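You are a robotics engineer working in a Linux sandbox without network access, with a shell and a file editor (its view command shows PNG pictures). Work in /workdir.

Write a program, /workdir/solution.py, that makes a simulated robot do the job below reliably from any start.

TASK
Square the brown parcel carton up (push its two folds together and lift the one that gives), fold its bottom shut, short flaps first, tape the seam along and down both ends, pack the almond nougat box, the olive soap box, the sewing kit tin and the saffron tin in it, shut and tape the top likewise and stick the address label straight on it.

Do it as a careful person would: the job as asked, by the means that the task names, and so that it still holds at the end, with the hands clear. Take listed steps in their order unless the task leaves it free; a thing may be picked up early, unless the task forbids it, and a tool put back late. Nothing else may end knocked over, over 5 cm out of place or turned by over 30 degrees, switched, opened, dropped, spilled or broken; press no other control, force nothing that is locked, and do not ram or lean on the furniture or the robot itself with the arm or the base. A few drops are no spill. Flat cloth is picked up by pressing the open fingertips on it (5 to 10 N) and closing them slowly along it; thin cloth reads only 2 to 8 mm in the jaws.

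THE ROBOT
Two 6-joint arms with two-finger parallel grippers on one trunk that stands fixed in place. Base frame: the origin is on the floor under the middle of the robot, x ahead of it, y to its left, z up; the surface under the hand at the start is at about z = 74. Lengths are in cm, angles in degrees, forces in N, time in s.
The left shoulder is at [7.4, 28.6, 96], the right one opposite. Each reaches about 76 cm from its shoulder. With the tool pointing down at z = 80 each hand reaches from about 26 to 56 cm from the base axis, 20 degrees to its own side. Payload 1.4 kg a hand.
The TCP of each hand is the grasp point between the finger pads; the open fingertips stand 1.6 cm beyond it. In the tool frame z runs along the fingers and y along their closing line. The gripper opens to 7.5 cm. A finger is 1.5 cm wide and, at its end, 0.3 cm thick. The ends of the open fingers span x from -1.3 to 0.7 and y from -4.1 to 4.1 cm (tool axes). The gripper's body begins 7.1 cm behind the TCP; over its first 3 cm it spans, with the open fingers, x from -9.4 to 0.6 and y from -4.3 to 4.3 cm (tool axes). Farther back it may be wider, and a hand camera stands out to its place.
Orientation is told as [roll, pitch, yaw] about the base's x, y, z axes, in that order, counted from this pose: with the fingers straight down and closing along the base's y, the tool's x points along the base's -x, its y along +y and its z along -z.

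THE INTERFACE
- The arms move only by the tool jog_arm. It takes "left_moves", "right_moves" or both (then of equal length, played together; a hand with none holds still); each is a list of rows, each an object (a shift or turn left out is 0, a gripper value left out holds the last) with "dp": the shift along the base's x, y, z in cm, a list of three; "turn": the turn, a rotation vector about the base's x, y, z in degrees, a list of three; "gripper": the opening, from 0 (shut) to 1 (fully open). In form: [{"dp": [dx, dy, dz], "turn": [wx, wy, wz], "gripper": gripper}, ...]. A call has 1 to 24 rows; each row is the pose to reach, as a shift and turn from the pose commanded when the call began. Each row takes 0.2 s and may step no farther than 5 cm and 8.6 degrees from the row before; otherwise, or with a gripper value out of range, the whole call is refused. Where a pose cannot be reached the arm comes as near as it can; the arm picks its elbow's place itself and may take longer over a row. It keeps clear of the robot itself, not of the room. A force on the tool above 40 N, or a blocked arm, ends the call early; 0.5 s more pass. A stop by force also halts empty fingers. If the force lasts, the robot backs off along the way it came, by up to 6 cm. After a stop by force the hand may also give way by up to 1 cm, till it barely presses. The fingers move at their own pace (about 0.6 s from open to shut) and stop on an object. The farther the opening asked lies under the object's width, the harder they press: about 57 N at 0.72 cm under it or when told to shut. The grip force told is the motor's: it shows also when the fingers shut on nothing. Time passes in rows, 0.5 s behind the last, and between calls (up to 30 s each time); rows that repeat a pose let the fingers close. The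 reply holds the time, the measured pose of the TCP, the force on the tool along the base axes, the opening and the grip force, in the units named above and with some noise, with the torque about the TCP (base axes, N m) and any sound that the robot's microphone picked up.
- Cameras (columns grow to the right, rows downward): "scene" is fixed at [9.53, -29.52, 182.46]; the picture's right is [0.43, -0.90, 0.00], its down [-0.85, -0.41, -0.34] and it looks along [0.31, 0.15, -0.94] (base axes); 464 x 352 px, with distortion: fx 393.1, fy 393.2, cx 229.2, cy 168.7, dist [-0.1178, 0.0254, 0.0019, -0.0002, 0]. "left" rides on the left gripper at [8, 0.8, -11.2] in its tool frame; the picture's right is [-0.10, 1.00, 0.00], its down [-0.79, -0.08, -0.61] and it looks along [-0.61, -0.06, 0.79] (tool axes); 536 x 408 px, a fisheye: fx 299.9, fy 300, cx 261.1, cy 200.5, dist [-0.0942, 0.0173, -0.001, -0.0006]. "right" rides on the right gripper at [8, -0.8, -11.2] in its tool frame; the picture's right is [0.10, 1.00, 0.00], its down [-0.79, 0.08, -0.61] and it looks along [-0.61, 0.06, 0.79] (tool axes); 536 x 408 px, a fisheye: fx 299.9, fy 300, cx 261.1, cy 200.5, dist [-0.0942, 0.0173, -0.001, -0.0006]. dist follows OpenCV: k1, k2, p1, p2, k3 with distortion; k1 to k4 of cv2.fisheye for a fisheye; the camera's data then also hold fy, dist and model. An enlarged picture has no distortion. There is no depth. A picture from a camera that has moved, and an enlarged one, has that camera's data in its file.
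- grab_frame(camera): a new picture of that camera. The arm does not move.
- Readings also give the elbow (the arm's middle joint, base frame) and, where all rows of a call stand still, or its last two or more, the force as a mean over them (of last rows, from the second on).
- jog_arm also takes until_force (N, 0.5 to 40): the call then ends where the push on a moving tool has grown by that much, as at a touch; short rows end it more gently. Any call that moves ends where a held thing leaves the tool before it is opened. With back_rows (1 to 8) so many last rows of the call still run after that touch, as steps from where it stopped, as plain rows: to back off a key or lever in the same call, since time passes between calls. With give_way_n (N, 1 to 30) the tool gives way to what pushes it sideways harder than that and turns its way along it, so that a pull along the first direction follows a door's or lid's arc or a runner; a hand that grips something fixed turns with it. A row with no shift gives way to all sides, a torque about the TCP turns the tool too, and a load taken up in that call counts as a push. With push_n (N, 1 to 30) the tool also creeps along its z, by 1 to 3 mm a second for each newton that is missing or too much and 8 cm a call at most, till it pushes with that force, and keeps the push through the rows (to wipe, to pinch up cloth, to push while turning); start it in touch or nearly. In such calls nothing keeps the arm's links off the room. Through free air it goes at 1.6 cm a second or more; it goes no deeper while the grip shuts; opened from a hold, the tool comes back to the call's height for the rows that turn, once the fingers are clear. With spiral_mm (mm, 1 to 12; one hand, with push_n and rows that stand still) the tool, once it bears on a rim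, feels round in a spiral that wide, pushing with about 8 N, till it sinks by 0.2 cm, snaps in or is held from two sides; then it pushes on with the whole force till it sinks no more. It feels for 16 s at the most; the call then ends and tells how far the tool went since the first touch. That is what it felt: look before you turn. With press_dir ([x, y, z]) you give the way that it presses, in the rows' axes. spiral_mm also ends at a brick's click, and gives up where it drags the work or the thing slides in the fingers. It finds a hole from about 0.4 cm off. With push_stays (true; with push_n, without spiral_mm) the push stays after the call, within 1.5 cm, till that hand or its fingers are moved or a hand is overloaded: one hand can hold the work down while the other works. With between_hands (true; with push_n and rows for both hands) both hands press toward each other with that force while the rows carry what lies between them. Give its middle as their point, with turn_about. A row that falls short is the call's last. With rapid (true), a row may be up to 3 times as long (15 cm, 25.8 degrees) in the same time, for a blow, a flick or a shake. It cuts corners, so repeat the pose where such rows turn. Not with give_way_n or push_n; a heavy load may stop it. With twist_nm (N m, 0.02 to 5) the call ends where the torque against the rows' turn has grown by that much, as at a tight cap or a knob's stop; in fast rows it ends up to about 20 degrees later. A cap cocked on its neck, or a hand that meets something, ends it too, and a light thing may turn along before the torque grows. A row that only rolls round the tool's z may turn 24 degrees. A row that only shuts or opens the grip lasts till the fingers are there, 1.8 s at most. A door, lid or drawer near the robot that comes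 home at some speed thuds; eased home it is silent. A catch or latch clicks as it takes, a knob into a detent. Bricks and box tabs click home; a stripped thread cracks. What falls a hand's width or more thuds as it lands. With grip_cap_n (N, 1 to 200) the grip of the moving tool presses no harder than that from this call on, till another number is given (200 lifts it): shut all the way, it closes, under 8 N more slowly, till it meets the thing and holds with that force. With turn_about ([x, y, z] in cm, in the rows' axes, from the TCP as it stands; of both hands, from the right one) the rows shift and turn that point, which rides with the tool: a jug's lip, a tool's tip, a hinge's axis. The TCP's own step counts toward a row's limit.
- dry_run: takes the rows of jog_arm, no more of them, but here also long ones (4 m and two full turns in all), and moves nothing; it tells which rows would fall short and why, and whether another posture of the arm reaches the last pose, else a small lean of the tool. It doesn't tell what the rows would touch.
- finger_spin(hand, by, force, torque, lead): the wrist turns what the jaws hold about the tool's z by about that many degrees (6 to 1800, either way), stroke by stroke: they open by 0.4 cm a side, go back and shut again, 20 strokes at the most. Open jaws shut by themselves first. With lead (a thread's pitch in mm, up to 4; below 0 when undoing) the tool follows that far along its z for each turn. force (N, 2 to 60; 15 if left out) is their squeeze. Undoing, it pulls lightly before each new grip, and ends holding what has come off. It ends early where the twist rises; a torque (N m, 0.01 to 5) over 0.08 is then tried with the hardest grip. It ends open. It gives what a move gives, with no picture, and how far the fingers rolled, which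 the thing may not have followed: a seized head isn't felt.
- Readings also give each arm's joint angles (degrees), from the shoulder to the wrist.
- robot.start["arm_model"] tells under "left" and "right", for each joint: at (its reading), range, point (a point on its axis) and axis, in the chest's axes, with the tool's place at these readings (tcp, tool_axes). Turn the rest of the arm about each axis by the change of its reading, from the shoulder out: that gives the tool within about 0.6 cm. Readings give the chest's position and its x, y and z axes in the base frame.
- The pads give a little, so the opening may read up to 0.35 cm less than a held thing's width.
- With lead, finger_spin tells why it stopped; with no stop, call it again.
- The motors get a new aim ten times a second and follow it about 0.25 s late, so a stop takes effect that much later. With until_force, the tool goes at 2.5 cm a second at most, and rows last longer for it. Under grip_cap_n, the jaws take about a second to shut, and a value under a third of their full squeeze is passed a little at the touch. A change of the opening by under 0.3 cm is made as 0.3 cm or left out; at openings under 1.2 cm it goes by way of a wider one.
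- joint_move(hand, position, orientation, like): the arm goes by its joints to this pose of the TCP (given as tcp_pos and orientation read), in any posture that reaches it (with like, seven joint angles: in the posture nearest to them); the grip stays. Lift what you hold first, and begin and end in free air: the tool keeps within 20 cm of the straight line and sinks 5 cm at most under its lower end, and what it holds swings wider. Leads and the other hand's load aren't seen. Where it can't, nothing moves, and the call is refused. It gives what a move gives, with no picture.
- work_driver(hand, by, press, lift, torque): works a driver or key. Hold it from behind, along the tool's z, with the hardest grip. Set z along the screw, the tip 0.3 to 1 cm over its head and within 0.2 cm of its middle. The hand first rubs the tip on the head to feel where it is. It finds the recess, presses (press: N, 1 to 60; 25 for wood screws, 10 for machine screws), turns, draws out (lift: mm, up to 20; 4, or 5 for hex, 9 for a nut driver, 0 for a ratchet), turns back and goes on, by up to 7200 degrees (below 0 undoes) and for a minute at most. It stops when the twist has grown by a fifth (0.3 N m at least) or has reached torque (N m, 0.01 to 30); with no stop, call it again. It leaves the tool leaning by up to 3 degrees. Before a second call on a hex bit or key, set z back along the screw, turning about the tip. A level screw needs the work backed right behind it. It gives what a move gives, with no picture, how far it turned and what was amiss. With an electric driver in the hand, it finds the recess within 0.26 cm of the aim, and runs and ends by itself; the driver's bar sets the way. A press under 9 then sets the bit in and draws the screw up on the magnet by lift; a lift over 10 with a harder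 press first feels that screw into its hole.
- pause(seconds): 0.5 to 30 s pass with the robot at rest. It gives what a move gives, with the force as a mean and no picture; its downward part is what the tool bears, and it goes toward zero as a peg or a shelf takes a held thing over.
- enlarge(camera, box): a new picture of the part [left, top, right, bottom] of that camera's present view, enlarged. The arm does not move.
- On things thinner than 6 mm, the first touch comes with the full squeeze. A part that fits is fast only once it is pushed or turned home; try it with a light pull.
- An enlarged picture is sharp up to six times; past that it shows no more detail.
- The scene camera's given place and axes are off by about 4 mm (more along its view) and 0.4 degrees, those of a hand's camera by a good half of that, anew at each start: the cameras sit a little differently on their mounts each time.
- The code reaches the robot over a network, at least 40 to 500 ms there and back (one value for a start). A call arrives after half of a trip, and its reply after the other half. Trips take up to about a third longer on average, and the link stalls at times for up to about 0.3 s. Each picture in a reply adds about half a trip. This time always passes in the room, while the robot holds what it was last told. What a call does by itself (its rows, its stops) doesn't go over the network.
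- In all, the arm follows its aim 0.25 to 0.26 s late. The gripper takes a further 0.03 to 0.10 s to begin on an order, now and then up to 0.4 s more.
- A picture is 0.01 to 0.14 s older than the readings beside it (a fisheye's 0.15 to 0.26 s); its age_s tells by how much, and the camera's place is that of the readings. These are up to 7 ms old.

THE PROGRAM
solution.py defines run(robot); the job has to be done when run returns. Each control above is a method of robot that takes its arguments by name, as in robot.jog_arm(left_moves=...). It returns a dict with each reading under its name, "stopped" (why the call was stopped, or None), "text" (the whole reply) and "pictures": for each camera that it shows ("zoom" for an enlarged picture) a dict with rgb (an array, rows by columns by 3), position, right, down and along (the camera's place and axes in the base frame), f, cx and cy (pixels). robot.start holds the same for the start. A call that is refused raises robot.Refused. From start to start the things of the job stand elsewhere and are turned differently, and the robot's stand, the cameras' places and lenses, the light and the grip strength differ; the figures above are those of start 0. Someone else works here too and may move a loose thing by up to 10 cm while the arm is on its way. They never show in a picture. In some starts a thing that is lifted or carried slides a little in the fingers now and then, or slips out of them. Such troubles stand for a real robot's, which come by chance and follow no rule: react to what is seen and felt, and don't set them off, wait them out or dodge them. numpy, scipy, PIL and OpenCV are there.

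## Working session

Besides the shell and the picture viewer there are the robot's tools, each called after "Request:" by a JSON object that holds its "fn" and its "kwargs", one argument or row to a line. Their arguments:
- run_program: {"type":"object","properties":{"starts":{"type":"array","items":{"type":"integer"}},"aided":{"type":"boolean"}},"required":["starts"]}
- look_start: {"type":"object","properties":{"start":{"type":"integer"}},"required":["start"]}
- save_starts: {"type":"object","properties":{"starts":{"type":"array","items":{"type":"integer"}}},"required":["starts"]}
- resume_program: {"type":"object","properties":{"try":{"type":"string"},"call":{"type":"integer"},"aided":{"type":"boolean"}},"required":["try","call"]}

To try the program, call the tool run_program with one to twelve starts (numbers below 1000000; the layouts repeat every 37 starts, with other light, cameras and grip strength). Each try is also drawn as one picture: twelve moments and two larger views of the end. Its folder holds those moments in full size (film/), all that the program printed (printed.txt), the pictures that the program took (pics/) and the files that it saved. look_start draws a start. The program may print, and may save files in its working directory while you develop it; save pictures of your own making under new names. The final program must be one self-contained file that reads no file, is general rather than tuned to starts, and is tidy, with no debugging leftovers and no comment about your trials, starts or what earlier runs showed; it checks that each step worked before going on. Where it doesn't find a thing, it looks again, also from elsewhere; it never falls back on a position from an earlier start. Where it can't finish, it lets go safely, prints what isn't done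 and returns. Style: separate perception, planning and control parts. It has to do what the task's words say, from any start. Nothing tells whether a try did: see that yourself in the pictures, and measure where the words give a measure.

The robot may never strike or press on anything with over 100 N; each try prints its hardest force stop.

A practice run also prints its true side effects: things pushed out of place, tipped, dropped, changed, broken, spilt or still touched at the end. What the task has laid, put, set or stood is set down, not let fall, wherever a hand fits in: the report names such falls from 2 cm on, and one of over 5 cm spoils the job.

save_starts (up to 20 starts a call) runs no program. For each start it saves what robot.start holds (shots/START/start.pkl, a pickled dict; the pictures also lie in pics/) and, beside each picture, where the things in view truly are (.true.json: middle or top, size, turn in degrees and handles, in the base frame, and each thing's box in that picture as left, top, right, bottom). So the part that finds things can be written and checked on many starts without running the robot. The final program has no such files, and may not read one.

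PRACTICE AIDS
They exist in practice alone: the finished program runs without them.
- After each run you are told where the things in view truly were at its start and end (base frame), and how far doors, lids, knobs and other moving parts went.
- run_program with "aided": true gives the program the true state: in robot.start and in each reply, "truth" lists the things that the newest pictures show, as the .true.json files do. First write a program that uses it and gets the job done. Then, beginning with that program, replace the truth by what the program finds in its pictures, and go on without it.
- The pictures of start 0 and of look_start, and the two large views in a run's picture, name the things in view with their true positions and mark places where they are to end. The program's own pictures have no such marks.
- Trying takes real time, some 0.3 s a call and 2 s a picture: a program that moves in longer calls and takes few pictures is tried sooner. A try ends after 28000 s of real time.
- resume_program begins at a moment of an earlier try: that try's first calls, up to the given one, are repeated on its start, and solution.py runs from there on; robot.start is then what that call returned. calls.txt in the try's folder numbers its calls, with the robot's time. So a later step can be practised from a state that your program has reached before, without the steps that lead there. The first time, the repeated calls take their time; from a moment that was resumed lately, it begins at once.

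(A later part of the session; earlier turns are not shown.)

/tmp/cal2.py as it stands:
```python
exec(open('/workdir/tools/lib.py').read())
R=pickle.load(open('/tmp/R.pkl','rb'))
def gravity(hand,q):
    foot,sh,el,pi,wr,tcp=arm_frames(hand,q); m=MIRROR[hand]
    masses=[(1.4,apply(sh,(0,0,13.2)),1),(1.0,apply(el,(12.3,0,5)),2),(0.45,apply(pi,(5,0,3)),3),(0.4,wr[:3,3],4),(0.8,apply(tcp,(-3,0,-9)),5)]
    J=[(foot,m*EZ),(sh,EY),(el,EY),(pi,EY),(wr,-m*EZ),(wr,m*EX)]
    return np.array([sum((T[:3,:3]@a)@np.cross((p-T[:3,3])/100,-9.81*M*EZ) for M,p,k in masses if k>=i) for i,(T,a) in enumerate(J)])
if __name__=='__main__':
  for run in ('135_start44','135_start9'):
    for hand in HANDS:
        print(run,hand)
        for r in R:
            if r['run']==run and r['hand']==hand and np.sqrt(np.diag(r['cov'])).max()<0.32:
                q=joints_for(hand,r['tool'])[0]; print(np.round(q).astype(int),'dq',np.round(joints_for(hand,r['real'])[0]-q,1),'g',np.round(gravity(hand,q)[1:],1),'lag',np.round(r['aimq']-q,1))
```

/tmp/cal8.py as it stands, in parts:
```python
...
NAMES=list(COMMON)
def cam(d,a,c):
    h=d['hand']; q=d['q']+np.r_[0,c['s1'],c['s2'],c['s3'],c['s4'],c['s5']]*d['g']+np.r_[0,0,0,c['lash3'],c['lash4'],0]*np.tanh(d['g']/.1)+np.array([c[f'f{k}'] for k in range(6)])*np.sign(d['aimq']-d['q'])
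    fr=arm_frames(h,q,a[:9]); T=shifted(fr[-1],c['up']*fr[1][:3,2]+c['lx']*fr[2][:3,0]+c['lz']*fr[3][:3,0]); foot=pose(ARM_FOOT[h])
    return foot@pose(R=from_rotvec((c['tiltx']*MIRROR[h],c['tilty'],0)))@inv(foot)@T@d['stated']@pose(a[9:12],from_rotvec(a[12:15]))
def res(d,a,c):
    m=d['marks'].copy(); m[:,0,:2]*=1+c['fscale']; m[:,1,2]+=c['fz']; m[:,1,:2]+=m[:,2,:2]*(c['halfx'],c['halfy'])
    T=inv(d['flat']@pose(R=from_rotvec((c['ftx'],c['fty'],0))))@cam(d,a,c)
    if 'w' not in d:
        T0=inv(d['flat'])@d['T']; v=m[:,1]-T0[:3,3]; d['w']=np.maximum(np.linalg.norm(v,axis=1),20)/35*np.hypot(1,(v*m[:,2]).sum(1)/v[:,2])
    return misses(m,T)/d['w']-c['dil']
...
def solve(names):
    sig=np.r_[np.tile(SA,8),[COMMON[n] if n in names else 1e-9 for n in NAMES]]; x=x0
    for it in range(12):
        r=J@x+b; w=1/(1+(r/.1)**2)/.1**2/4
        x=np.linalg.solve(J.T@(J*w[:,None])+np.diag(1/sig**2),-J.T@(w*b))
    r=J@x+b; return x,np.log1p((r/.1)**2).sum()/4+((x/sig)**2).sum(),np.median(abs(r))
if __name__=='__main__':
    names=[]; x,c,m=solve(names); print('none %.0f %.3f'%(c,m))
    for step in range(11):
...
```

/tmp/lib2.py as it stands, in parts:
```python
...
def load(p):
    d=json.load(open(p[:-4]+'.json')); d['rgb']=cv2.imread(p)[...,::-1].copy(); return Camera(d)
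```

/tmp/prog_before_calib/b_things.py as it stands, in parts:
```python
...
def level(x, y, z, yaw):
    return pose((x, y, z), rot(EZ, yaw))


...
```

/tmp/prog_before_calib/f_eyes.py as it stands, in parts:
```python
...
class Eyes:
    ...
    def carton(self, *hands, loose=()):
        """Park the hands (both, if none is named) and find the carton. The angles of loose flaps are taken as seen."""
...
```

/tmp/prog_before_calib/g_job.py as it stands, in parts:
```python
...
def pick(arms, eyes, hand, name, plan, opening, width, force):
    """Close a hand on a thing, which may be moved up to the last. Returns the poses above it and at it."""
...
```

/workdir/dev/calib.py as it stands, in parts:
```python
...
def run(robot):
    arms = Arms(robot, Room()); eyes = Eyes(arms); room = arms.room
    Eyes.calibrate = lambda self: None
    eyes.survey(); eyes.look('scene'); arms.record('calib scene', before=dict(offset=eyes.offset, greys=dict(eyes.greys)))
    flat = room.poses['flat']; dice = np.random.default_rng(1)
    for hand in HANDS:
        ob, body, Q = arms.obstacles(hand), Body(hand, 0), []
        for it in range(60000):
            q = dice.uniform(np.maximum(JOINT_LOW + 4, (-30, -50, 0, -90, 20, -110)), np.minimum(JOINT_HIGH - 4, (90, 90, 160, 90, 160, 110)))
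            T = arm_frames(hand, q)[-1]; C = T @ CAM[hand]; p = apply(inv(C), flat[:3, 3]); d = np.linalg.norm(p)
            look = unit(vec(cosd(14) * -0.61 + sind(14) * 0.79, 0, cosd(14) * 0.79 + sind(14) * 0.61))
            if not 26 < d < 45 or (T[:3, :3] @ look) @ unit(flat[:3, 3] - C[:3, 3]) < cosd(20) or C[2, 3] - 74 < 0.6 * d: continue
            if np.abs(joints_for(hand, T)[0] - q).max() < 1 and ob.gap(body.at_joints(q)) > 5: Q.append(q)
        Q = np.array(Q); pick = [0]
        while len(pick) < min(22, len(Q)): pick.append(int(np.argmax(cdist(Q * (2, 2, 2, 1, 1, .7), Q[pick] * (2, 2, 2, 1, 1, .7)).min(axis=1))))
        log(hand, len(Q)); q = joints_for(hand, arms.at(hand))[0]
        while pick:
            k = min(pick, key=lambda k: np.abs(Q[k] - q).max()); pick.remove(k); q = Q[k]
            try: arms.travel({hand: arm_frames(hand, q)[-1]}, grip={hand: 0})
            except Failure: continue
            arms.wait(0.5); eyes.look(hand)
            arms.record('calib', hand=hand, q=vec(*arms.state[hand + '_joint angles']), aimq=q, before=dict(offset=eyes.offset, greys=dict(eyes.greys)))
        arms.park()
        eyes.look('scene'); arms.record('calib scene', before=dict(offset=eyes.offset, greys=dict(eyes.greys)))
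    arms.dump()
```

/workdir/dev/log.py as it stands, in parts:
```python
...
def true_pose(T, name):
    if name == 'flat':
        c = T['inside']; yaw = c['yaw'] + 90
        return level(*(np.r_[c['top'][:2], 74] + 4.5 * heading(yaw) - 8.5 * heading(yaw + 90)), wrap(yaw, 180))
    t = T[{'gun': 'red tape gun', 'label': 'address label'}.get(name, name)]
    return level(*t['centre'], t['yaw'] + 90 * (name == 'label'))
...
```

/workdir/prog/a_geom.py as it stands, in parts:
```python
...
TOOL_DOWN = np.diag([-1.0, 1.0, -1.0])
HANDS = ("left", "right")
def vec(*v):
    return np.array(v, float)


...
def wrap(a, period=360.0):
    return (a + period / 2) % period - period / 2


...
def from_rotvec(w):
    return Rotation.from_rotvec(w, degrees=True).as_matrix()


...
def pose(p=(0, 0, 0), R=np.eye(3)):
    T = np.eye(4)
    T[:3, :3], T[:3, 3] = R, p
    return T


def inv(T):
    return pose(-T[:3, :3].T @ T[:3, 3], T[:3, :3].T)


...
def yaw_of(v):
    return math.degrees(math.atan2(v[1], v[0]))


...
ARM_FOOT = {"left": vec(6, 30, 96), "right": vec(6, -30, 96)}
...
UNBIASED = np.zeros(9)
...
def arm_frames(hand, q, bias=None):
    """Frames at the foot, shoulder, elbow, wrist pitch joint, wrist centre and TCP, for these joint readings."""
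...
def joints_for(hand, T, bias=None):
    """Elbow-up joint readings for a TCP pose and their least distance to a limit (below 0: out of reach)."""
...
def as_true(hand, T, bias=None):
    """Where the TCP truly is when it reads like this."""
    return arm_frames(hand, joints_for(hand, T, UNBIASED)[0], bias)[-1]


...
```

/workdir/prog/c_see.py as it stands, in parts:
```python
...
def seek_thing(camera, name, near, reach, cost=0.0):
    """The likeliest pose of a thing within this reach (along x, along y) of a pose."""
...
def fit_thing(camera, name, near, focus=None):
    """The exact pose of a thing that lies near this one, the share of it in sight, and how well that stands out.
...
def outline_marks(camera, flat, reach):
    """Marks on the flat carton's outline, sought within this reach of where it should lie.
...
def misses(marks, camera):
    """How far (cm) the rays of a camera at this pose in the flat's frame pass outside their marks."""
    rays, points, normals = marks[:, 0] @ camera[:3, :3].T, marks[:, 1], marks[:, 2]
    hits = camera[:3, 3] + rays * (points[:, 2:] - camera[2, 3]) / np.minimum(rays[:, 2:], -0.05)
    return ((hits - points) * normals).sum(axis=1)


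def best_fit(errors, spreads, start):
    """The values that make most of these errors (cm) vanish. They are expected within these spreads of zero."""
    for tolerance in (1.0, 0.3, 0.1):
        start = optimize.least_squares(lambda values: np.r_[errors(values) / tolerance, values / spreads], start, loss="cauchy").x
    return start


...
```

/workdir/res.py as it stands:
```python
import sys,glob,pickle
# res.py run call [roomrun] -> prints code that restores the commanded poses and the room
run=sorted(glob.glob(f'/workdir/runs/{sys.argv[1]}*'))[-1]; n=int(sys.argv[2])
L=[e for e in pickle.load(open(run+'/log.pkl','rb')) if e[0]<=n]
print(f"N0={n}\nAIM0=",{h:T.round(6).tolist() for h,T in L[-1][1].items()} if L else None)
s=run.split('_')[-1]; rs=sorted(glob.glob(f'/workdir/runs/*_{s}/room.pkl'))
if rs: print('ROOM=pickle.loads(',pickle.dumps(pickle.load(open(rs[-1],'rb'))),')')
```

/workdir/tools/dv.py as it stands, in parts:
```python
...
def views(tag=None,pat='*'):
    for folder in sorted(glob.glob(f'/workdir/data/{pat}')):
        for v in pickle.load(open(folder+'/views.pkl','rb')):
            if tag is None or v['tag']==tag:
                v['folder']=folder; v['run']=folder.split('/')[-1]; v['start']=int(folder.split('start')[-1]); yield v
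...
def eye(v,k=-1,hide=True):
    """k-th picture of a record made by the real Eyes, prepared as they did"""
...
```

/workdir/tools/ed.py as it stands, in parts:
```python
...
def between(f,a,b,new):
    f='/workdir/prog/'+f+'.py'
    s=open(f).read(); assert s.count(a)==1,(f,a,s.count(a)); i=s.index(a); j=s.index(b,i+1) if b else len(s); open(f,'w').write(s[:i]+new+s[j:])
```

```bash
cd /workdir; sed -n 331,620p prog/g_job.py
```

```text
def pick(arms, eyes, hand, name, plan, opening, width, force):
    """Close a hand on a thing, which may be moved up to the last. Returns the poses above it and at it."""
    for attempt in range(5):
        above, at = hover(arms, eyes, hand, name, plan, opening)
        expected = arms.room.poses[name]
        stop = arms.move({hand: [above, at]}, step=1.5, hold=2, until_force=20)
        seen = eyes.close_look(hand, name)
        slack = (opening - width) / 2 + 0.3
        if arms.at(hand)[2, 3] < at[2, 3] + 0.9 and (seen is None or np.less(apart(expected, seen), (1 + slack, 14)).all()):
            arms.grip(hand, 0, force, hold=5)
            if arms.holds(hand, width):
                arms.room.put(name, expected)
                return above, at
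            arms.grip(hand, opening)
        arms.move({hand: [above]})
    raise Failure(f"the {name} does not come into the hand")


def take_gun(arms, eyes):
    """Take the gun lightly by the end of its handle, let it swing down as the hand tips up, and clamp it. Returns the grip."""
    room = arms.room

    def plan():
        return [at_handle(apply(room.poses["gun"], (-10.3, HANDLE[1], up)), yaw_of(room.poses["gun"][:3, 0])) for up in (7, 0)]

    arms.park("right")
    x, y, _ = pick(arms, eyes, "left", "gun", plan, 5.5, HANDLE_WIDTH, 15)[1][:3, 3]
    lay = room.take("gun")
    if room.gun_home is None or apart(lay, room.gun_home)[0] > 5:
        room.gun_home = lay
    way = [at_handle(vec(x + share * (54 - x), y, z), yaw_of(lay[:3, 0]), lean, force) for share, z, lean, force in
           ((0, 82, 0, 2), (0.1, 91, 10, 2), (0.3, 99, 30, 3), (0.5, 106, 55, 4), (0.8, 111, 90, 4), (1, 116, 118, 4))]
    arms.move({"left": way[:3]}, step=1.5, turn=4)
    arms.move({"left": way[3:]}, step=1.5, turn=4, hold=3)
    arms.grip("left", 0, 200, hold=3)
    if not arms.holds("left", HANDLE_WIDTH):
        room.put("gun", lay)
        return None
    grip = eyes.gun_grip()
    arms.carrying("left", placed(inv(grip), GUN_BODY), (GUN_WEIGHT, apply(inv(grip), GUN_MIDDLE)))
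    return grip


def return_gun(arms, along):
    """Let the gun, held this far along it, swing part of the way back in the fingers, stand its nose on the table and lay it down."""
    home = arms.room.gun_home
    yaw, nose = yaw_of(home[:3, 0]), apply(home, (15.3, 0, -GUN_HEIGHT / 2))
    handle = apply(home, (along - 1.0, HANDLE[1], 0))

    def hanging(x, z, lean):
        return at_handle(vec(x, handle[1], z), yaw, lean, GUN_WEIGHT)

    def lowering(tilt, lean, force, up=0.0):
        return at_handle(apply(turn_about(nose, home[:3, 1], tilt), handle) + up * EZ, yaw, lean, force)

    arms.travel({"left": pose((52, handle[1], 114), down(yaw, 105))})
    arms.carrying("left")
    arms.grip("left", 0, 15, hold=3)
    arms.move({"left": [hanging(48, 108, 60), hanging(45, 106, 28)]}, step=1.5, turn=4, hold=2)
    arms.grip("left", 0, 200, hold=3)
    arms.move({"left": [lowering(66, 70, 6, 5), lowering(66, 70, 1)]}, step=1.5, turn=4, hold=2)
    arms.move({"left": [lowering(55, 60, -1), lowering(45, 40, -1)]}, step=1.5, turn=4, grip={"left": 0}, grip_cap_n=18)
    arms.move({"left": [lowering(tilt, lean, 0) for tilt, lean in ((35, 22), (25, 8), (12, 0), (0, 0))]}, step=1.5, turn=4, hold=2)
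    arms.grip("left", 5.5)
    arms.move({"left": [at_handle(handle + 8 * EZ, yaw)]})
    arms.room.put("gun", home)


class Taping:
    """Runs the gun in the left hand along the seam while the right hand holds the carton."""

    def __init__(self, arms, eyes, grip):
        self.arms, self.eyes, self.carton = arms, eyes, arms.room.carton
        self.grip, self.aside = grip, 0.0
        self.across, self.ahead = self.carton.T[:3, 0], -self.carton.T[:3, 1]

    def astray(self, station):
        """From where the roller should be to where it is, by the arm's readings."""
        return apply(self.arms.at("left") @ inv(self.grip), ROLLER) - apply(seam_station(self.carton, *station)[0], ROLLER)

    def roll(self, stations, **options):
        way = [shifted(rolling(self.carton, self.grip, *station), self.aside * self.across) for station in stations]
        self.arms.move({"left": way}, **{"step": 1.0, "turn": 4.0, "hold": 0, **options})
        return self.astray(stations[-1])

    def lay(self, stations, **options):
        """Roll on, steering back to the seam."""
        astray = self.roll(stations, **options)
        if np.linalg.norm(astray) > 3.5:
            raise Failure("the tape gun has left the seam")
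        self.aside -= 0.7 * astray @ self.across
        return astray

    def line_up(self, station, bias=0.0):
        for attempt in range(3):
            beside = self.roll([station], step=1.5, hold=1) @ self.across - bias
            if abs(beside) < 0.25:
                break
            self.aside -= beside

    def sight(self, spreads, height=None):
        """Learn from the scene camera how the gun truly hangs from the hand."""
        self.grip = self.eyes.sight_gun(self.grip, vec(*spreads), height)

    def feel(self, station, outward, give):
        """Learn the same from a face that the roller bears on. The arm gives way somewhat more than it reads."""
        error = np.clip(self.astray(station) @ outward + give, -1.5, 1.5)
        self.grip = inv(shifted(self.arms.at("left") @ inv(self.grip), -error * outward)) @ self.arms.at("left")

    def first_wall(self):
        for station, spreads in ((OVER_FIRST, (0.8, 1, 1, 3, 5, 4)), (ABOVE_FIRST, (0.5, 0.5, 0.5, 2, 2, 2))):
            self.roll([station], step=2.5, hold=2)
            self.sight(spreads)
        self.line_up(BEFORE_FIRST, 0.3)
        self.roll([ON_FIRST], hold=1)
        self.feel(ON_FIRST, -self.ahead, 0.7)
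        self.lay(UP_FIRST_WALL[:1])

    def mount_top(self):
        """Come over the corner and set the roller down just beyond it."""
        way = UP_FIRST_WALL[1:]
        for attempt in range(3):
            along, *rest = ONTO_TOP
            aim = along = along + 0.8 * attempt
            for _ in range(3):
                short = along - aim - self.roll(way + [(aim, *rest, 0, 1.6)], hold=1) @ self.ahead
                aim, way = aim + short, []
                if abs(short) < 0.4:
                    break
            if self.roll([(aim - short, *rest, 6)], hold=1)[2] > -1.8:
                return
            way = [ABOVE_FIRST]
        raise Failure("the roller does not get onto the carton")

    def last_wall(self):
        self.feel(SECOND_HALF[-1], EZ, 0.35)
        self.roll(OFF_TOP)
        self.line_up(BEFORE_LAST)
        self.lay(DOWN_LAST_WALL)
        self.roll(CUT, step=2)

    def run(self):
        arms, carton = self.arms, self.carton
        arms.travel({"left": seam_station(carton, *OVER_FIRST)[0] @ self.grip})
        seam, edge = plan_taping(arms.room, carton.shut(), self.grip)
        arms.travel({"right": seam_hold(carton, *seam, 0, 8.5)}, grip={"right": 7.5})
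        arms.move({"right": [seam_hold(carton, *seam, force, off) for force, off in ((0, 5), (8, 3.5), (12, 0))]}, step=1.2)
        arms.room.carton = carton.shut()
        self.first_wall()
        self.mount_top()
        self.lay([MIDWAY])
        self.feel(MIDWAY, EZ, 0.35)
        arms.move({"right": [seam_hold(carton, *seam, 0, 0), seam_hold(carton, *seam, 0, 3)]}, step=2, hold=0)
        arms.move({"right": [edge_hold(carton, *edge, force, off) for force, off in ((0, 3), (0, 0), (12, 0))]}, step=2, grip={"right": 0})
        for station in SECOND_HALF:
            self.sight((0.5, 0.5, 0.5, 2, 2, 2), carton.T[2, 3] + TOP + ROLLER_RADIUS)
            self.lay([station])
        self.last_wall()
        self.roll([(-8, 0, ON_TOP, -8, 0, 7)], step=3)
        arms.move({"right": [edge_hold(carton, *edge, 0, 4)]})
        arms.park("right")


def tape_seam(arms, eyes):
    for attempt in range(3):
        grip = take_gun(arms, eyes)
        if grip is None:
            continue
        try:
            Taping(arms, eyes, grip).run()
        except Failure as trouble:
            print("Taping broke off:", trouble)
            back_off(arms)
        if arms.holds("left", HANDLE_WIDTH):
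            return_gun(arms, grip[0, 3])
        arms.carrying("left")
        taped = eyes.taped()
        arms.park()
        eyes.find("gun")
        if taped:
            return
        settle(arms, eyes, 1.0)
    raise Failure("the tape does not cover the seam")


def back_off(arms):
    """Lift both hands from whatever they touch."""
    for hand in HANDS[::-1]:
        arms.move({hand: [arms.bearing(hand, shifted(arms.at(hand), up * EZ)) for up in (0, 8)]}, step=1.5)
    arms.park("right")


# --------------------------------------------------------------------------------------
# Packing and labelling
# --------------------------------------------------------------------------------------

def turn_over(arms, eyes):
    lay_down(arms, eyes)
    stand_at(arms, eyes, work_spot(arms.room, 90), 6)
    settle(arms, eyes, 1.0)


def pack(arms, eyes, name):
    room, (width, length, _) = arms.room, GOODS[name]
    for attempt in range(3):
        above, at = pick(arms, eyes, "right", name, lambda: plan_fetching(room, name), 7.5, width, 14)
        arms.carrying("right", placed(inv(at) @ room.take(name), np.array([(0, y, 0, width / 2) for y in (1 - length / 2, 0, length / 2 - 1)])))
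        stow = stowing(room.carton, *SLOTS[name])
        arms.move({"right": [above]}, step=1.5)
        if arms.holds("right", width):
            arms.travel({"right": stow[0]})
        if arms.holds("right", width):
            arms.move({"right": stow[1:]}, step=1.5, hold=2)
            arms.grip("right", width + 1.1)
            arms.carrying("right")
            arms.move({"right": stow[-2::-1]}, step=2)
            if eyes.packed(name) or not eyes.astray(name):
                return
        else:
            arms.carrying("right")
            if not eyes.astray(name):
                arms.travel({"right": stow[0]}, grip={"right": 7.5})
                if eyes.packed(name):
                    return
                eyes.find(name)
    raise Failure(f"the {name} does not get into the carton")


def take_label(arms, eyes):
    """Peel the label off its feeder and hold it over the parcel. Returns its place there, and the grip and tilt for laying it."""
    room = arms.room
    for attempt in range(3):
        arms.travel({"left": plan_viewing(room, "left", room.poses["label"][:3, 3], 22)}, grip={"left": 4.5})
        if eyes.close_look("left", "label") is None:
            arms.park()
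            eyes.find("label")
            continue
        label = room.poses["label"]
        grip, tilt, (side, *lay) = plan_labelling(room)
        pinch = shifted(label_grip(label, *grip, *tilt), 0.9 * EZ + 0.5 * attempt * label[:3, 0])
        arms.travel({"left": shifted(pinch, -4 * label[:3, 0])})
        arms.move({"left": [pinch]}, step=1, hold=2)
        arms.grip("left", 0, 200, hold=4)
        arms.move({"left": [shifted(pinch, up * EZ - back * label[:3, 0]) for up, back in ((1.5, 1), (5, 1), (11, 0))]}, step=0.8)
        place = label_place(room.carton, side)
        arms.travel({"left": laying(place, *grip, *lay, 10)})
        motion = eyes.held_label(shifted(place, arms.fingertip("left") - apply(place, (1.5 - LABEL[0] / 2, 0, 0))))
        if motion is not None:
            return place, inv(motion) @ place, (*grip, *lay)
        if not eyes.shows("label"):
            return place, place, (*grip, *lay)
    raise Failure("the label does not come off its feeder")


def stick_label(arms, eyes):
    room = arms.room
    turn_parcel(arms, eyes)
    arms.park("right")
    place, aim, hold = take_label(arms, eyes)
    R = plan_smoothing(room, place, arms.body("left").at(laying(aim, *hold, 1.2)))
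    arms.travel({"right": smoothing(place, R, 9, 0, 0, 6)}, grip={"right": 0})
    arms.move({"left": [laying(aim, *hold, height) for height in (10, 7, 5.5, 4, 2.5, 1.2)]}, step=0.5, hold=2)
    arms.move({"right": [smoothing(place, R, 3.5, 0, *press) for press in ((0, 3), (0, 0), (6, 0))]}, step=1.5)
    arms.grip("left", 0.9)
    arms.move({"left": [shifted(arms.aim["left"], up * EZ - back * place[:3, 0]) for up, back in ((0, 4), (5, 7))]}, step=0.7)
    arms.park("left")
    spots = [(0, 0), (-4.2, 0), (-4.2, 2.6), (0, 2.6), (4.2, 2.6), (4.2, -2.6), (0, -2.6), (-4.2, -2.6)]
    arms.move({"right": [smoothing(place, R, 3.5, 0, 0, 2)] + [
        smoothing(place, R, *spot, *press) for spot in spots for press in ((0, 2), (0, 0), (6, 0), (6, 0), (0, 0), (0, 2))]}, step=1.5)
    eyes.carton()
    stuck = eyes.stuck_label(place)
    if stuck is None or abs(wrap(yaw_of(stuck[:3, 0]) - room.carton.yaw, 90)) > 8:
        raise Failure("the label does not lie straight on the parcel")


STEPS = [("look the table over", lambda arms, eyes: eyes.survey()), ("square the carton up", square_up),
         ("fold the bottom shut", fold_bottom), ("tape the bottom", tape_seam), ("turn the carton over", turn_over),
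         *[(f"pack the {name}", lambda arms, eyes, name=name: pack(arms, eyes, name)) for name in GOODS],
         ("fold the top shut", fold_top), ("tape the top", tape_seam), ("stick the label on", stick_label)]
```

```bash
cd /workdir; export OMP_NUM_THREADS=1 OPENBLAS_NUM_THREADS=1; cat tools/ed.py; cat tools/dv.py; cat tools/res.py; cat build.sh
```

```text
def sub(f,a,b):
    f='/workdir/prog/'+f+'.py'
    s=open(f).read(); assert s.count(a)==1,(f,a,s.count(a)); open(f,'w').write(s.replace(a,b))
def between(f,a,b,new):
    f='/workdir/prog/'+f+'.py'
    s=open(f).read(); assert s.count(a)==1,(f,a,s.count(a)); i=s.index(a); j=s.index(b,i+1) if b else len(s); open(f,'w').write(s[:i]+new+s[j:])
# recorded views
exec(open('/workdir/tools/lib.py').read())
from PIL import Image
_FILES={}
def cam_of(folder,n,name):
    if folder not in _FILES:
        N=[int(l.split()[0]) for l in open(folder+'/calls.txt') if l.split()[3] in ('grab_frame','enlarge')]
        F=sorted((f[:-4] for f in glob.glob(folder+'/pics/*.png') if '/000_' not in f),key=lambda f:int(f.split('/')[-1].split('_')[0]))
        assert len(N)==len(F),(folder,len(N),len(F)); _FILES[folder]=dict(zip(N,F))
    f=_FILES[folder][n]; assert f.endswith(name)
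    d=json.load(open(f+'.json')); d['rgb']=np.array(Image.open(f+'.png').convert('RGB')); return Camera(d)
def views(tag=None,pat='*'):
    for folder in sorted(glob.glob(f'/workdir/data/{pat}')):
        for v in pickle.load(open(folder+'/views.pkl','rb')):
            if tag is None or v['tag']==tag:
                v['folder']=folder; v['run']=folder.split('/')[-1]; v['start']=int(folder.split('start')[-1]); yield v
def cams(v): return {name:cam_of(v['folder'],n,name) for n,name in v['pics']}
def montage(ims,cols,w,path='/workdir/v/m.png'):
    h=int(w*ims[0].shape[0]/ims[0].shape[1]); W=Image.new('RGB',(w*cols,h*((len(ims)+cols-1)//cols)))
    for k,im in enumerate(ims): W.paste(Image.fromarray(np.clip(im,0,255).astype(np.uint8)).convert('RGB').resize((w,h),Image.LANCZOS),(w*(k%cols),h*(k//cols)))
    W.save(path)
def room_of(s):
    r=Room(); r.things,r.poses,r.near_edge=dict(s['things']),dict(s['poses']),s['near_edge']
    r.carton=None if s['carton'] is None else Carton(*s['carton']); return r
src=open('/workdir/dev/log.py').read()
exec(src[src.index('def true_carton'):src.index('def rollrep')])
def scatter(d,title,xr=(-1.2,2),yr=(-1.6,1.2),S=360):
    im=np.full((S,S,3),255,np.uint8); px=lambda x,y:(int((x-xr[0])/(xr[1]-xr[0])*S),int(S-(y-yr[0])/(yr[1]-yr[0])*S))
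    for g in np.arange(-3,3,0.5):
        c=(0,0,0) if g==0 else (210,210,210); cv2.line(im,px(g,-9),px(g,9),c); cv2.line(im,px(-9,g),px(9,g),c)
    col=cv2.applyColorMap((np.clip((d[:,2]+2)/3,0,1)*255).astype(np.uint8)[None],cv2.COLORMAP_JET)[0][:,::-1]
    for p,c in zip(d,col): cv2.circle(im,px(p[0],p[1]),1,c.tolist(),-1)
    cv2.putText(im,title,(5,18),0,0.6,(0,0,0),1); cv2.rectangle(im,(0,0),(S-1,S-1),(0,0,0)); return im
_G={}
def prep(v,name,hide=True):
    C=cams(v); cam=C[name]; key=(v['run'],'scene' if name=='zoom' else name)
    if key not in _G:
        first=next(w for w in views(None,v['run']) if any(n==key[1] for _,n in w['pics'])); _G[key]=grey_of(cams(first)[key[1]])
    cam.grey=_G[key]
    if hide:
        for h in HANDS: cam.hide(limbs(h,v['at'][h],v['opening'][h])[:3 if h==name else 9])
        cam.hide(TRUNK)
    return cam
def overlay(cam,faces,col=(0,255,255),im=None):
    im=(255*(cam.rgb/255.)**0.7*(1-0.5*cam.hidden[...,None])).astype(np.uint8) if im is None else im
    for f in faces:
        P=np.vstack([np.linspace(a,b,8) for a,b in zip(f,np.roll(f,-1,0))]); cv2.polylines(im,[cv2.convexHull(np.round(cam.project(P)*16).astype(np.int32))],True,col,1,cv2.LINE_AA,4)
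    return im
def label(im,s): cv2.putText(im,s,(4,22),0,0.7,(255,255,0),2); return im
def rect(T,sx,sy,z=0): return apply(T,np.c_[CORNERS*(sx/2,sy/2),np.full(4,z)])
def eye(v,k=-1,hide=True):
    """k-th picture of a record made by the real Eyes, prepared as they did"""
    n,name=v['pics'][k]; cam=cam_of(v['folder'],n,name); key='scene' if name=='zoom' else name
    b=v['before']; G=b['greys']; cam.grey=G[key] if key in G else grey_of(cam)
    if key=='scene': cam.T[:3,3]+=b['offset']
    if hide:
        cam.hide(TRUNK)
        for h in HANDS: cam.hide(limbs(h,v['at'][h],v['opening'][h])[:3 if h==name else None])
    return cam
import sys,glob,pickle,zlib,base64
# res.py run_start step -> code that resumes there
run=sorted(glob.glob(f'/workdir/runs/{sys.argv[1]}'+('' if 'start' in sys.argv[1] else '*')))[-1]; S=pickle.load(open(run+'/snaps.pkl','rb'))[int(sys.argv[2])]
print('import pickle,zlib,base64\nRESUME=pickle.loads(zlib.decompress(base64.b64decode(%r)))'%base64.b64encode(zlib.compress(pickle.dumps(S))))
print(run.split('/')[-1],'call',S['n'],file=sys.stderr)
#!/bin/bash
# build.sh [extra dev files...] ; stdin is put before the dev files
cd /workdir; cat prog/[a-h]_*.py - "$@" > solution.py; python3 -m py_compile solution.py
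```

```bash
cd /workdir; export OMP_NUM_THREADS=1 OPENBLAS_NUM_THREADS=1; cat > /tmp/e1.py <<'E'
exec(open('/workdir/tools/ed.py').read())
between('c_see','def calibrate_scene(','# --------------------------------------------------------------------------------------\n# The carton\n','''def nudge(values):
    return pose(values[:3], from_rotvec(values[3:]))


def calibrate_scene(camera, flat):
    """How the scene camera is off on its mount, as a motion in the base frame, if the flat carton truly lies here."""
    seen, stated = fit_thing(camera, "flat", seek_thing(camera, "flat", flat, (4, 4), 0.5))[0], camera.T
    marks = outline_marks(camera, seen, 1.6)
    if len(marks) < 50:
        return pose((flat - seen)[:3, 3])
    values = best_fit(lambda values: misses(marks, inv(flat) @ stated @ nudge(values)), vec(0.4, 0.4, 0.6, 0.4, 0.4, 0.4), np.zeros(6))
    return stated @ nudge(values) @ inv(stated)


def anchored(hand, values):
    """The bias of an arm with these joint offsets whose TCP, straight ahead and pointing down, is off by this much."""
    q = joints_for(hand, pose(ARM_FOOT[hand] + (40, 0, -12), TOOL_DOWN), UNBIASED)[0]
    return np.r_[values[:6], values[6:] + (arm_frames(hand, q, UNBIASED)[-1] - arm_frames(hand, q + values[:6], UNBIASED)[-1])[:3, 3]]


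def calibrate_arms(views, flat):
    """Each arm's bias, how its camera is off on its mount, where the flat carton lies, and by how much marks are still missed.

    Each view holds a hand, the reading of its tool and its picture of the flat carton."""
    stated = [(hand, joints_for(hand, reading, UNBIASED)[0], inv(reading) @ camera.T) for hand, reading, camera in views]
    values, spreads = np.zeros(33), np.r_[1.2, 1.2, 1, np.tile(vec(0.7, 0.7, 0.7, 3, 2, 3, *[0.2] * 9), 2)]

    def meaning(values):
        arms = dict(zip(HANDS, values[3:].reshape(2, 15)))
        return ({hand: anchored(hand, arms[hand][:9]) for hand in HANDS}, {hand: nudge(arms[hand][9:]) for hand in HANDS},
                flat @ level(*values[:2], 0, values[2]))

    def places(biases, mounts, lying):
        return [inv(lying) @ arm_frames(hand, q, biases[hand])[-1] @ T @ mounts[hand] for hand, q, T in stated]

    def errors(values):
        return np.concatenate([misses(each, T) for each, T in zip(marks, places(*meaning(values)))])

    for reach in (3.5, 2.5, 1.7):
        marks = []
        for (_, _, camera), T in zip(views, places(*meaning(values))):
            camera.T = flat @ T
            marks.append(outline_marks(camera, seek_thing(camera, "flat", flat, (9, 9), 0.5) if reach > 3 else flat, reach))
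        values = best_fit(errors, spreads, values)
    return *meaning(values), np.abs(errors(values))


''')
E
python3 /tmp/e1.py; cat > /tmp/cal10.py <<'E'
exec(open('/workdir/tools/dv.py').read())
import time
exec(open('/tmp/cal2.py').read().split("\nif __name__")[0].split('\n',2)[2])
s8=open('/tmp/cal8.py').read(); exec(s8[s8.index('def cam('):s8.index('def res(')].replace('def cam(','def refcam('))
A,C,*_=pickle.load(open('/tmp/REF.pkl','rb'))
TR=[e for s in (44,35) for e in pickle.load(open(f'/workdir/runs/134_start{s}/trace.pkl','rb'))]
WORK={h:[e['at'][h] for e in TR if e['at'][h][2,3]<100 and 'travel' not in e['phase']][::4] for h in HANDS}
def full(run,h,T):
    q=joints_for(h,T)[0]; a=A[run,h].copy(); a[9:]=0; return refcam(dict(hand=h,q=q,aimq=q,g=gravity(h,q),stated=np.eye(4)),a,C)
dice=np.random.default_rng(0)
if __name__=='__main__':
  for run in sorted({k[0] for k in A}):
    sc=next(views('calib scene',run)); true=true_pose(sc['truth'],'flat'); flat=sc['room']['poses']['flat']
    print(run,'scene err',(flat-true)[:3,3])
    V={h:[v for v in views('calib',run) if v['hand']==h] for h in HANDS}; ref={h:[full(run,h,T) for T in WORK[h]] for h in HANDS}
    for n in (22,7,7,5,5):
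        t=time.time(); biases,mounts,lying,e=calibrate_arms([(h,V[h][k]['at'][h],eye(V[h][k])) for h in HANDS for k in dice.permutation(len(V[h]))[:n]],flat)
        s=f'  {n} {len(e)} {np.median(e):.2f} flat {(lying-true)[:2,3]} {wrap(yaw_of(lying[:3,0])-yaw_of(true[:3,0])):.1f} {time.time()-t:.0f}s'
        for h in HANDS:
            d=np.array([(a-as_true(h,T,biases[h]))[:3,3] for a,T in zip(ref[h],WORK[h])])
            s+=f' | {biases[h][:6].round(1)} mean {d.mean(0).round(1)} rms {np.sqrt((d**2).sum(1).mean()):.2f} max {np.linalg.norm(d,axis=1).max():.1f}'
        print(s)
E
time python3 /tmp/cal10.py
```

```text
135_start41 scene err [ 0.02 -1.51  0.  ]
  22 3756 0.11 flat [-0.17 -0.19] 0.1 34s | [ 0.9  0.8 -0.5  4.   2.1 -1.2] mean [0.2 0.1 0. ] rms 0.27 max 0.5 | [-0.2  0.7 -0.4 -1.3 -0.7 -1.3] mean [-0.1 -0.1  0.2] rms 0.28 max 0.4
  7 1142 0.08 flat [-0.21 -0.16] 0.9 14s | [ 0.5  3.5 -1.8  3.7  2.  -0.5] mean [0.  0.1 0.3] rms 0.49 max 0.8 | [ 0.3  0.5  0.2 -2.  -0.9 -1.8] mean [ 0.3 -0.1  0. ] rms 0.31 max 0.5
  7 1238 0.07 flat [-0.01 -0.58] 0.1 12s | [ 0.7 -0.2 -0.3  4.2  1.9 -1.1] mean [ 0.3  0.1 -0. ] rms 0.35 max 0.7 | [-0.5  0.6  0.5 -2.2 -0.8 -1.4] mean [-0.2  0.4  0.1] rms 0.46 max 0.5
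  5 850 0.05 flat [-0.22 -0.26] 0.1 12s | [ 1.2 -0.9  0.7  3.8  2.3 -0.9] mean [ 0.3 -0.  -0.3] rms 0.52 max 0.9 | [-0.1  0.7 -2.8  1.  -0.7 -1. ] mean [ 0.  -0.4  0.2] rms 0.60 max 1.4
  5 965 0.06 flat [-0.   -0.19] -0.1 12s | [ 0.8  0.3  0.1  3.6  2.2 -1.4] mean [ 0.2  0.  -0.1] rms 0.28 max 0.6 | [-0.6  0.4 -0.  -1.4 -0.6 -1.4] mean [-0.3 -0.1  0.1] rms 0.33 max 0.4
135_start44 scene err [0.58 0.5  0.  ]
  22 4099 0.11 flat [-0.18  0.01] -0.3 36s | [-0.2  0.9 -0.1  2.3 -1.4 -5.6] mean [ 0.1 -0.2  0. ] rms 0.20 max 0.3 | [ 0.5  0.2 -0.   0.9  1.9  0.3] mean [ 0.2 -0.1  0.1] rms 0.23 max 0.3
  7 1361 0.08 flat [-0.4   0.07] -0.3 13s | [-0.3  1.  -0.3  2.1 -1.8 -6. ] mean [ 0.1 -0.5 -0. ] rms 0.57 max 0.7 | [ 1.1  0.1 -0.3  1.4  1.9  0.9] mean [ 0.4 -0.1 -0.1] rms 0.47 max 0.7
  7 1181 0.06 flat [-0.1  -0.06] -0.3 12s | [-0.1  0.6 -1.1  3.4 -1.1 -5.5] mean [0.1 0.  0.2] rms 0.34 max 0.7 | [ 0.5 -0.2  0.1  1.   2.   0.1] mean [ 0.1 -0.1  0.2] rms 0.24 max 0.5
  5 943 0.06 flat [-0.39  0.05] -0.5 10s | [ 0.   1.   0.2  1.7 -1.4 -5.5] mean [ 0.2 -0.3  0.1] rms 0.36 max 0.5 | [ 0.7  0.5 -0.2  1.1  1.9  0.8] mean [ 0.2 -0.1  0.3] rms 0.37 max 0.4
  5 999 0.06 flat [-0.43  0.15] 0.1 9s | [-0.2  0.5  0.6  1.9 -1.6 -5.4] mean [ 0.1 -0.4  0. ] rms 0.40 max 0.5 | [ 1.2  0.5 -0.6  1.2  2.   0.6] mean [ 0.5 -0.1 -0. ] rms 0.51 max 0.7
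135_start54 scene err [-0.36  1.14  0.  ]
  22 2975 0.13 flat [-0.28 -0.03] 0.3 36s | [ 0.   1.5 -1.5  4.   0.1 -1.2] mean [ 0.3 -0.   0. ] rms 0.28 max 0.4 | [1.  0.5 0.4 4.1 0.4 3.9] mean [0.3 0.  0. ] rms 0.32 max 0.4
  7 931 0.06 flat [ 0.02 -0.05] 0.4 18s | [-0.5  1.2  0.2  2.6 -0.2 -1.2] mean [ 0.1  0.1 -0.1] rms 0.29 max 0.7 | [ 1.2 -0.1  0.3  4.2  0.8  3.8] mean [ 0.4 -0.1 -0.1] rms 0.46 max 0.7
  7 1041 0.07 flat [-0.41 -0.03] 0.4 14s | [-0.2  1.1 -0.4  3.4 -0.2 -1.7] mean [0.2 0.1 0. ] rms 0.26 max 0.5 | [ 1.1 -0.2  0.1  4.9  0.2  4.1] mean [0.4 0.  0.1] rms 0.45 max 0.7
  5 699 0.05 flat [0.25 0.29] -1.4 11s | [ 0.2 -1.2  0.3  4.3  0.8 -3.6] mean [0.2 0.3 0.7] rms 0.94 max 1.7 | [-0.5  0.7  0.3  3.8  0.   4. ] mean [-0.3 -0.3  0.1] rms 0.48 max 0.7
  5 766 0.06 flat [0.29 0.25] -0.3 10s | [-0.2  2.8 -1.8  1.7  0.5 -2.2] mean [ 0.3 -1.1 -0. ] rms 1.17 max 1.7 | [ 0.8 -0.4  0.6  3.9  1.1  2.3] mean [ 0.2 -0.2 -0.1] rms 0.34 max 0.7
135_start9 scene err [-0.08 -0.41  0.  ]
  22 3951 0.11 flat [-0.16 -0.15] 0.2 32s | [ 0.   0.6 -0.  -0.9  0.9 -2.8] mean [0.2 0.1 0.2] rms 0.27 max 0.5 | [ 0.4  0.3  0.1  5.2 -0.8  0.4] mean [ 0.2 -0.   0.1] rms 0.22 max 0.3
  7 1247 0.07 flat [-0.1  -0.06] 0.7 13s | [-0.1  0.6 -0.2 -0.3  0.9 -2.3] mean [0.1 0.2 0.2] rms 0.32 max 0.6 | [ 0.3 -0.5  0.5  5.1 -0.7 -0.4] mean [ 0.2 -0.2 -0. ] rms 0.28 max 0.4
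  7 1363 0.08 flat [-0.03 -0.19] 0.6 11s | [-0.2  1.4 -0.  -1.6  0.7 -1.7] mean [ 0.1  0.1 -0. ] rms 0.26 max 0.5 | [ 0.2  0.9 -2.8  7.6 -0.7 -0.4] mean [ 0.1  0.1 -0.2] rms 0.47 max 0.7
  5 1002 0.07 flat [ 0.18 -0.64] 1.3 10s | [-0.5  1.2 -0.3 -1.   0.2 -2.6] mean [ 0.   0.2 -0.2] rms 0.29 max 0.4 | [ 0.4  1.2 -2.8  7.2 -0.6 -1.2] mean [ 0.2  0.8 -1.4] rms 1.69 max 2.0
  5 997 0.06 flat [-0.16 -0.29] -0.1 11s | [ 0.   0.3 -0.  -0.7  0.7 -2.5] mean [0.2 0.1 0.2] rms 0.32 max 0.6 | [ 0.2  0.2  0.4  4.8 -1.2  0.5] mean [0.2 0.5 0.3] rms 0.62 max 0.8
real	5m30.831s
user	5m22.326s
sys	0m8.475s
```

```bash
cd /workdir; export OMP_NUM_THREADS=1 OPENBLAS_NUM_THREADS=1; cat > /tmp/e1.py <<'E'
exec(open('/workdir/tools/ed.py').read())
between('c_see','def best_fit(','def nudge(','''def best_fit(errors, spreads, values):
    """The values near these that make most of the errors (cm) vanish. They are expected within these spreads of zero."""
    for tolerance in (2.0, 1.0, 0.6, 0.4, 0.25, 0.15, 0.15, 0.15):
        left = errors(values)
        slopes = np.array([(errors(values + 1e-3 * step) - left) / 1e-3 for step in np.eye(len(values))])
        weighted = WEIGHT * slopes / (tolerance ** 2 + left ** 2)
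        values = values - np.linalg.solve(weighted @ slopes.T + np.diag(spreads ** -2.0), weighted @ left + values / spreads ** 2)
    return values


''')
E
python3 /tmp/e1.py; cat > /tmp/cal11.py <<'E'
exec(open('/tmp/cal10.py').read().split("\nif __name__")[0])
D=pickle.load(open('/tmp/D.pkl','rb'))
REF={(run,h):np.array([full(run,h,T)[:3,3] for T in WORK[h][::3]]) for run,h in A}
WQ={h:[joints_for(h,T)[0] for T in WORK[h][::3]] for h in HANDS}
def trial(n,weight,sag,geo,sp,reps=3):
    global WEIGHT; WEIGHT=weight; dice=np.random.default_rng(1); out=[]
    S=lambda h,q:q+sag*np.r_[0,0,0,0.45,0.45,0]*gravity(h,q)
    SQ={h:[S(h,q) for q in WQ[h]] for h in HANDS}
    for run in sorted({k[0] for k in A})*reps:
        V=[]
        for h in HANDS:
            mine=[d for d in D if d['run']==run and d['hand']==h]; Q=np.array([d['q'] for d in mine])*(2,2,2,1,1,.7); pick=[dice.integers(len(Q))]
            while len(pick)<n: pick.append(int(np.argmax(cdist(Q,Q[pick]).min(axis=1))))
            V+=[mine[k] for k in pick]
        flat=V[0]['flat']@level(*dice.normal(0,0.7,2),0,0); M=[]
        for d in V:
            m=d['marks'].copy(); m[:,1,2]-=geo*m[:,1,0]*0.017; m[:,1,:2]+=geo*m[:,2,:2]*(0.12,-0.05); M.append(m)
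        Qs=[S(d['hand'],d['q']) for d in V]
        def meaning(v):
            a=dict(zip(HANDS,v[3:].reshape(2,15))); return {h:anchored(h,a[h][:9]) for h in HANDS},{h:nudge(a[h][9:]) for h in HANDS},flat@level(*v[:2],0,v[2])
        def errors(v):
            b,mo,ly=meaning(v); return np.concatenate([misses(m,inv(ly)@arm_frames(d['hand'],q,b[d['hand']])[-1]@d['stated']@mo[d['hand']]) for d,m,q in zip(V,M,Qs)])
        b,mo,ly=meaning(best_fit(errors,np.r_[1.2,1.2,1,np.tile(vec(sp,sp,sp,3,2,3,*[0.2]*9),2)],np.zeros(33)))
        for h in HANDS:
            e=REF[run,h]-np.array([arm_frames(h,q,b[h])[-1][:3,3] for q in SQ[h]]); out.append((np.sqrt((e**2).sum(1).mean()),np.linalg.norm(e,axis=1).max(),*e.mean(0)))
    out=np.array(out); print(n,weight,sag,geo,sp,'rms mean %.2f worst %.2f max %.2f'%(out[:,0].mean(),out[:,0].max(),out[:,1].max()),out[:,2:].mean(0),flush=True)
for a in eval(sys.argv[1]): trial(*a)
E
python3 /tmp/cal11.py "[(6,.15,0,0,.7),(6,.04,0,0,.7),(6,.15,0,1,.7),(6,.04,0,1,.7),(4,.15,1,1,.7)]" & python3 /tmp/cal11.py "[(6,.15,1,0,.7),(6,.15,1,1,.7),(6,.04,1,1,.7),(9,.15,1,1,.7),(9,.1,0,0,.7)]"; wait
```

```text
6 0.15 0 0 0.7 rms mean 0.29 worst 0.47 max 0.68 [ 0.12 -0.   -0.05]
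6 0.15 1 0 0.7 rms mean 0.38 worst 0.54 max 0.68 [ 0.22  0.01 -0.18]
6 0.04 0 0 0.7 rms mean 0.29 worst 0.47 max 0.65 [ 0.11 -0.02 -0.07]
6 0.15 1 1 0.7 rms mean 0.36 worst 0.51 max 0.67 [ 0.22  0.01 -0.17]
6 0.15 0 1 0.7 rms mean 0.28 worst 0.39 max 0.59 [ 0.13 -0.   -0.05]
6 0.04 1 1 0.7 rms mean 0.34 worst 0.51 max 0.68 [ 0.2  -0.01 -0.14]
6 0.04 0 1 0.7 rms mean 0.28 worst 0.45 max 0.65 [ 0.11 -0.03 -0.06]
9 0.15 1 1 0.7 rms mean 0.33 worst 0.48 max 0.60 [ 0.23  0.01 -0.19]
4 0.15 1 1 0.7 rms mean 0.40 worst 0.59 max 0.82 [ 0.24  0.01 -0.18]
9 0.1 0 0 0.7 rms mean 0.24 worst 0.42 max 0.59 [ 0.11 -0.02 -0.04]
```

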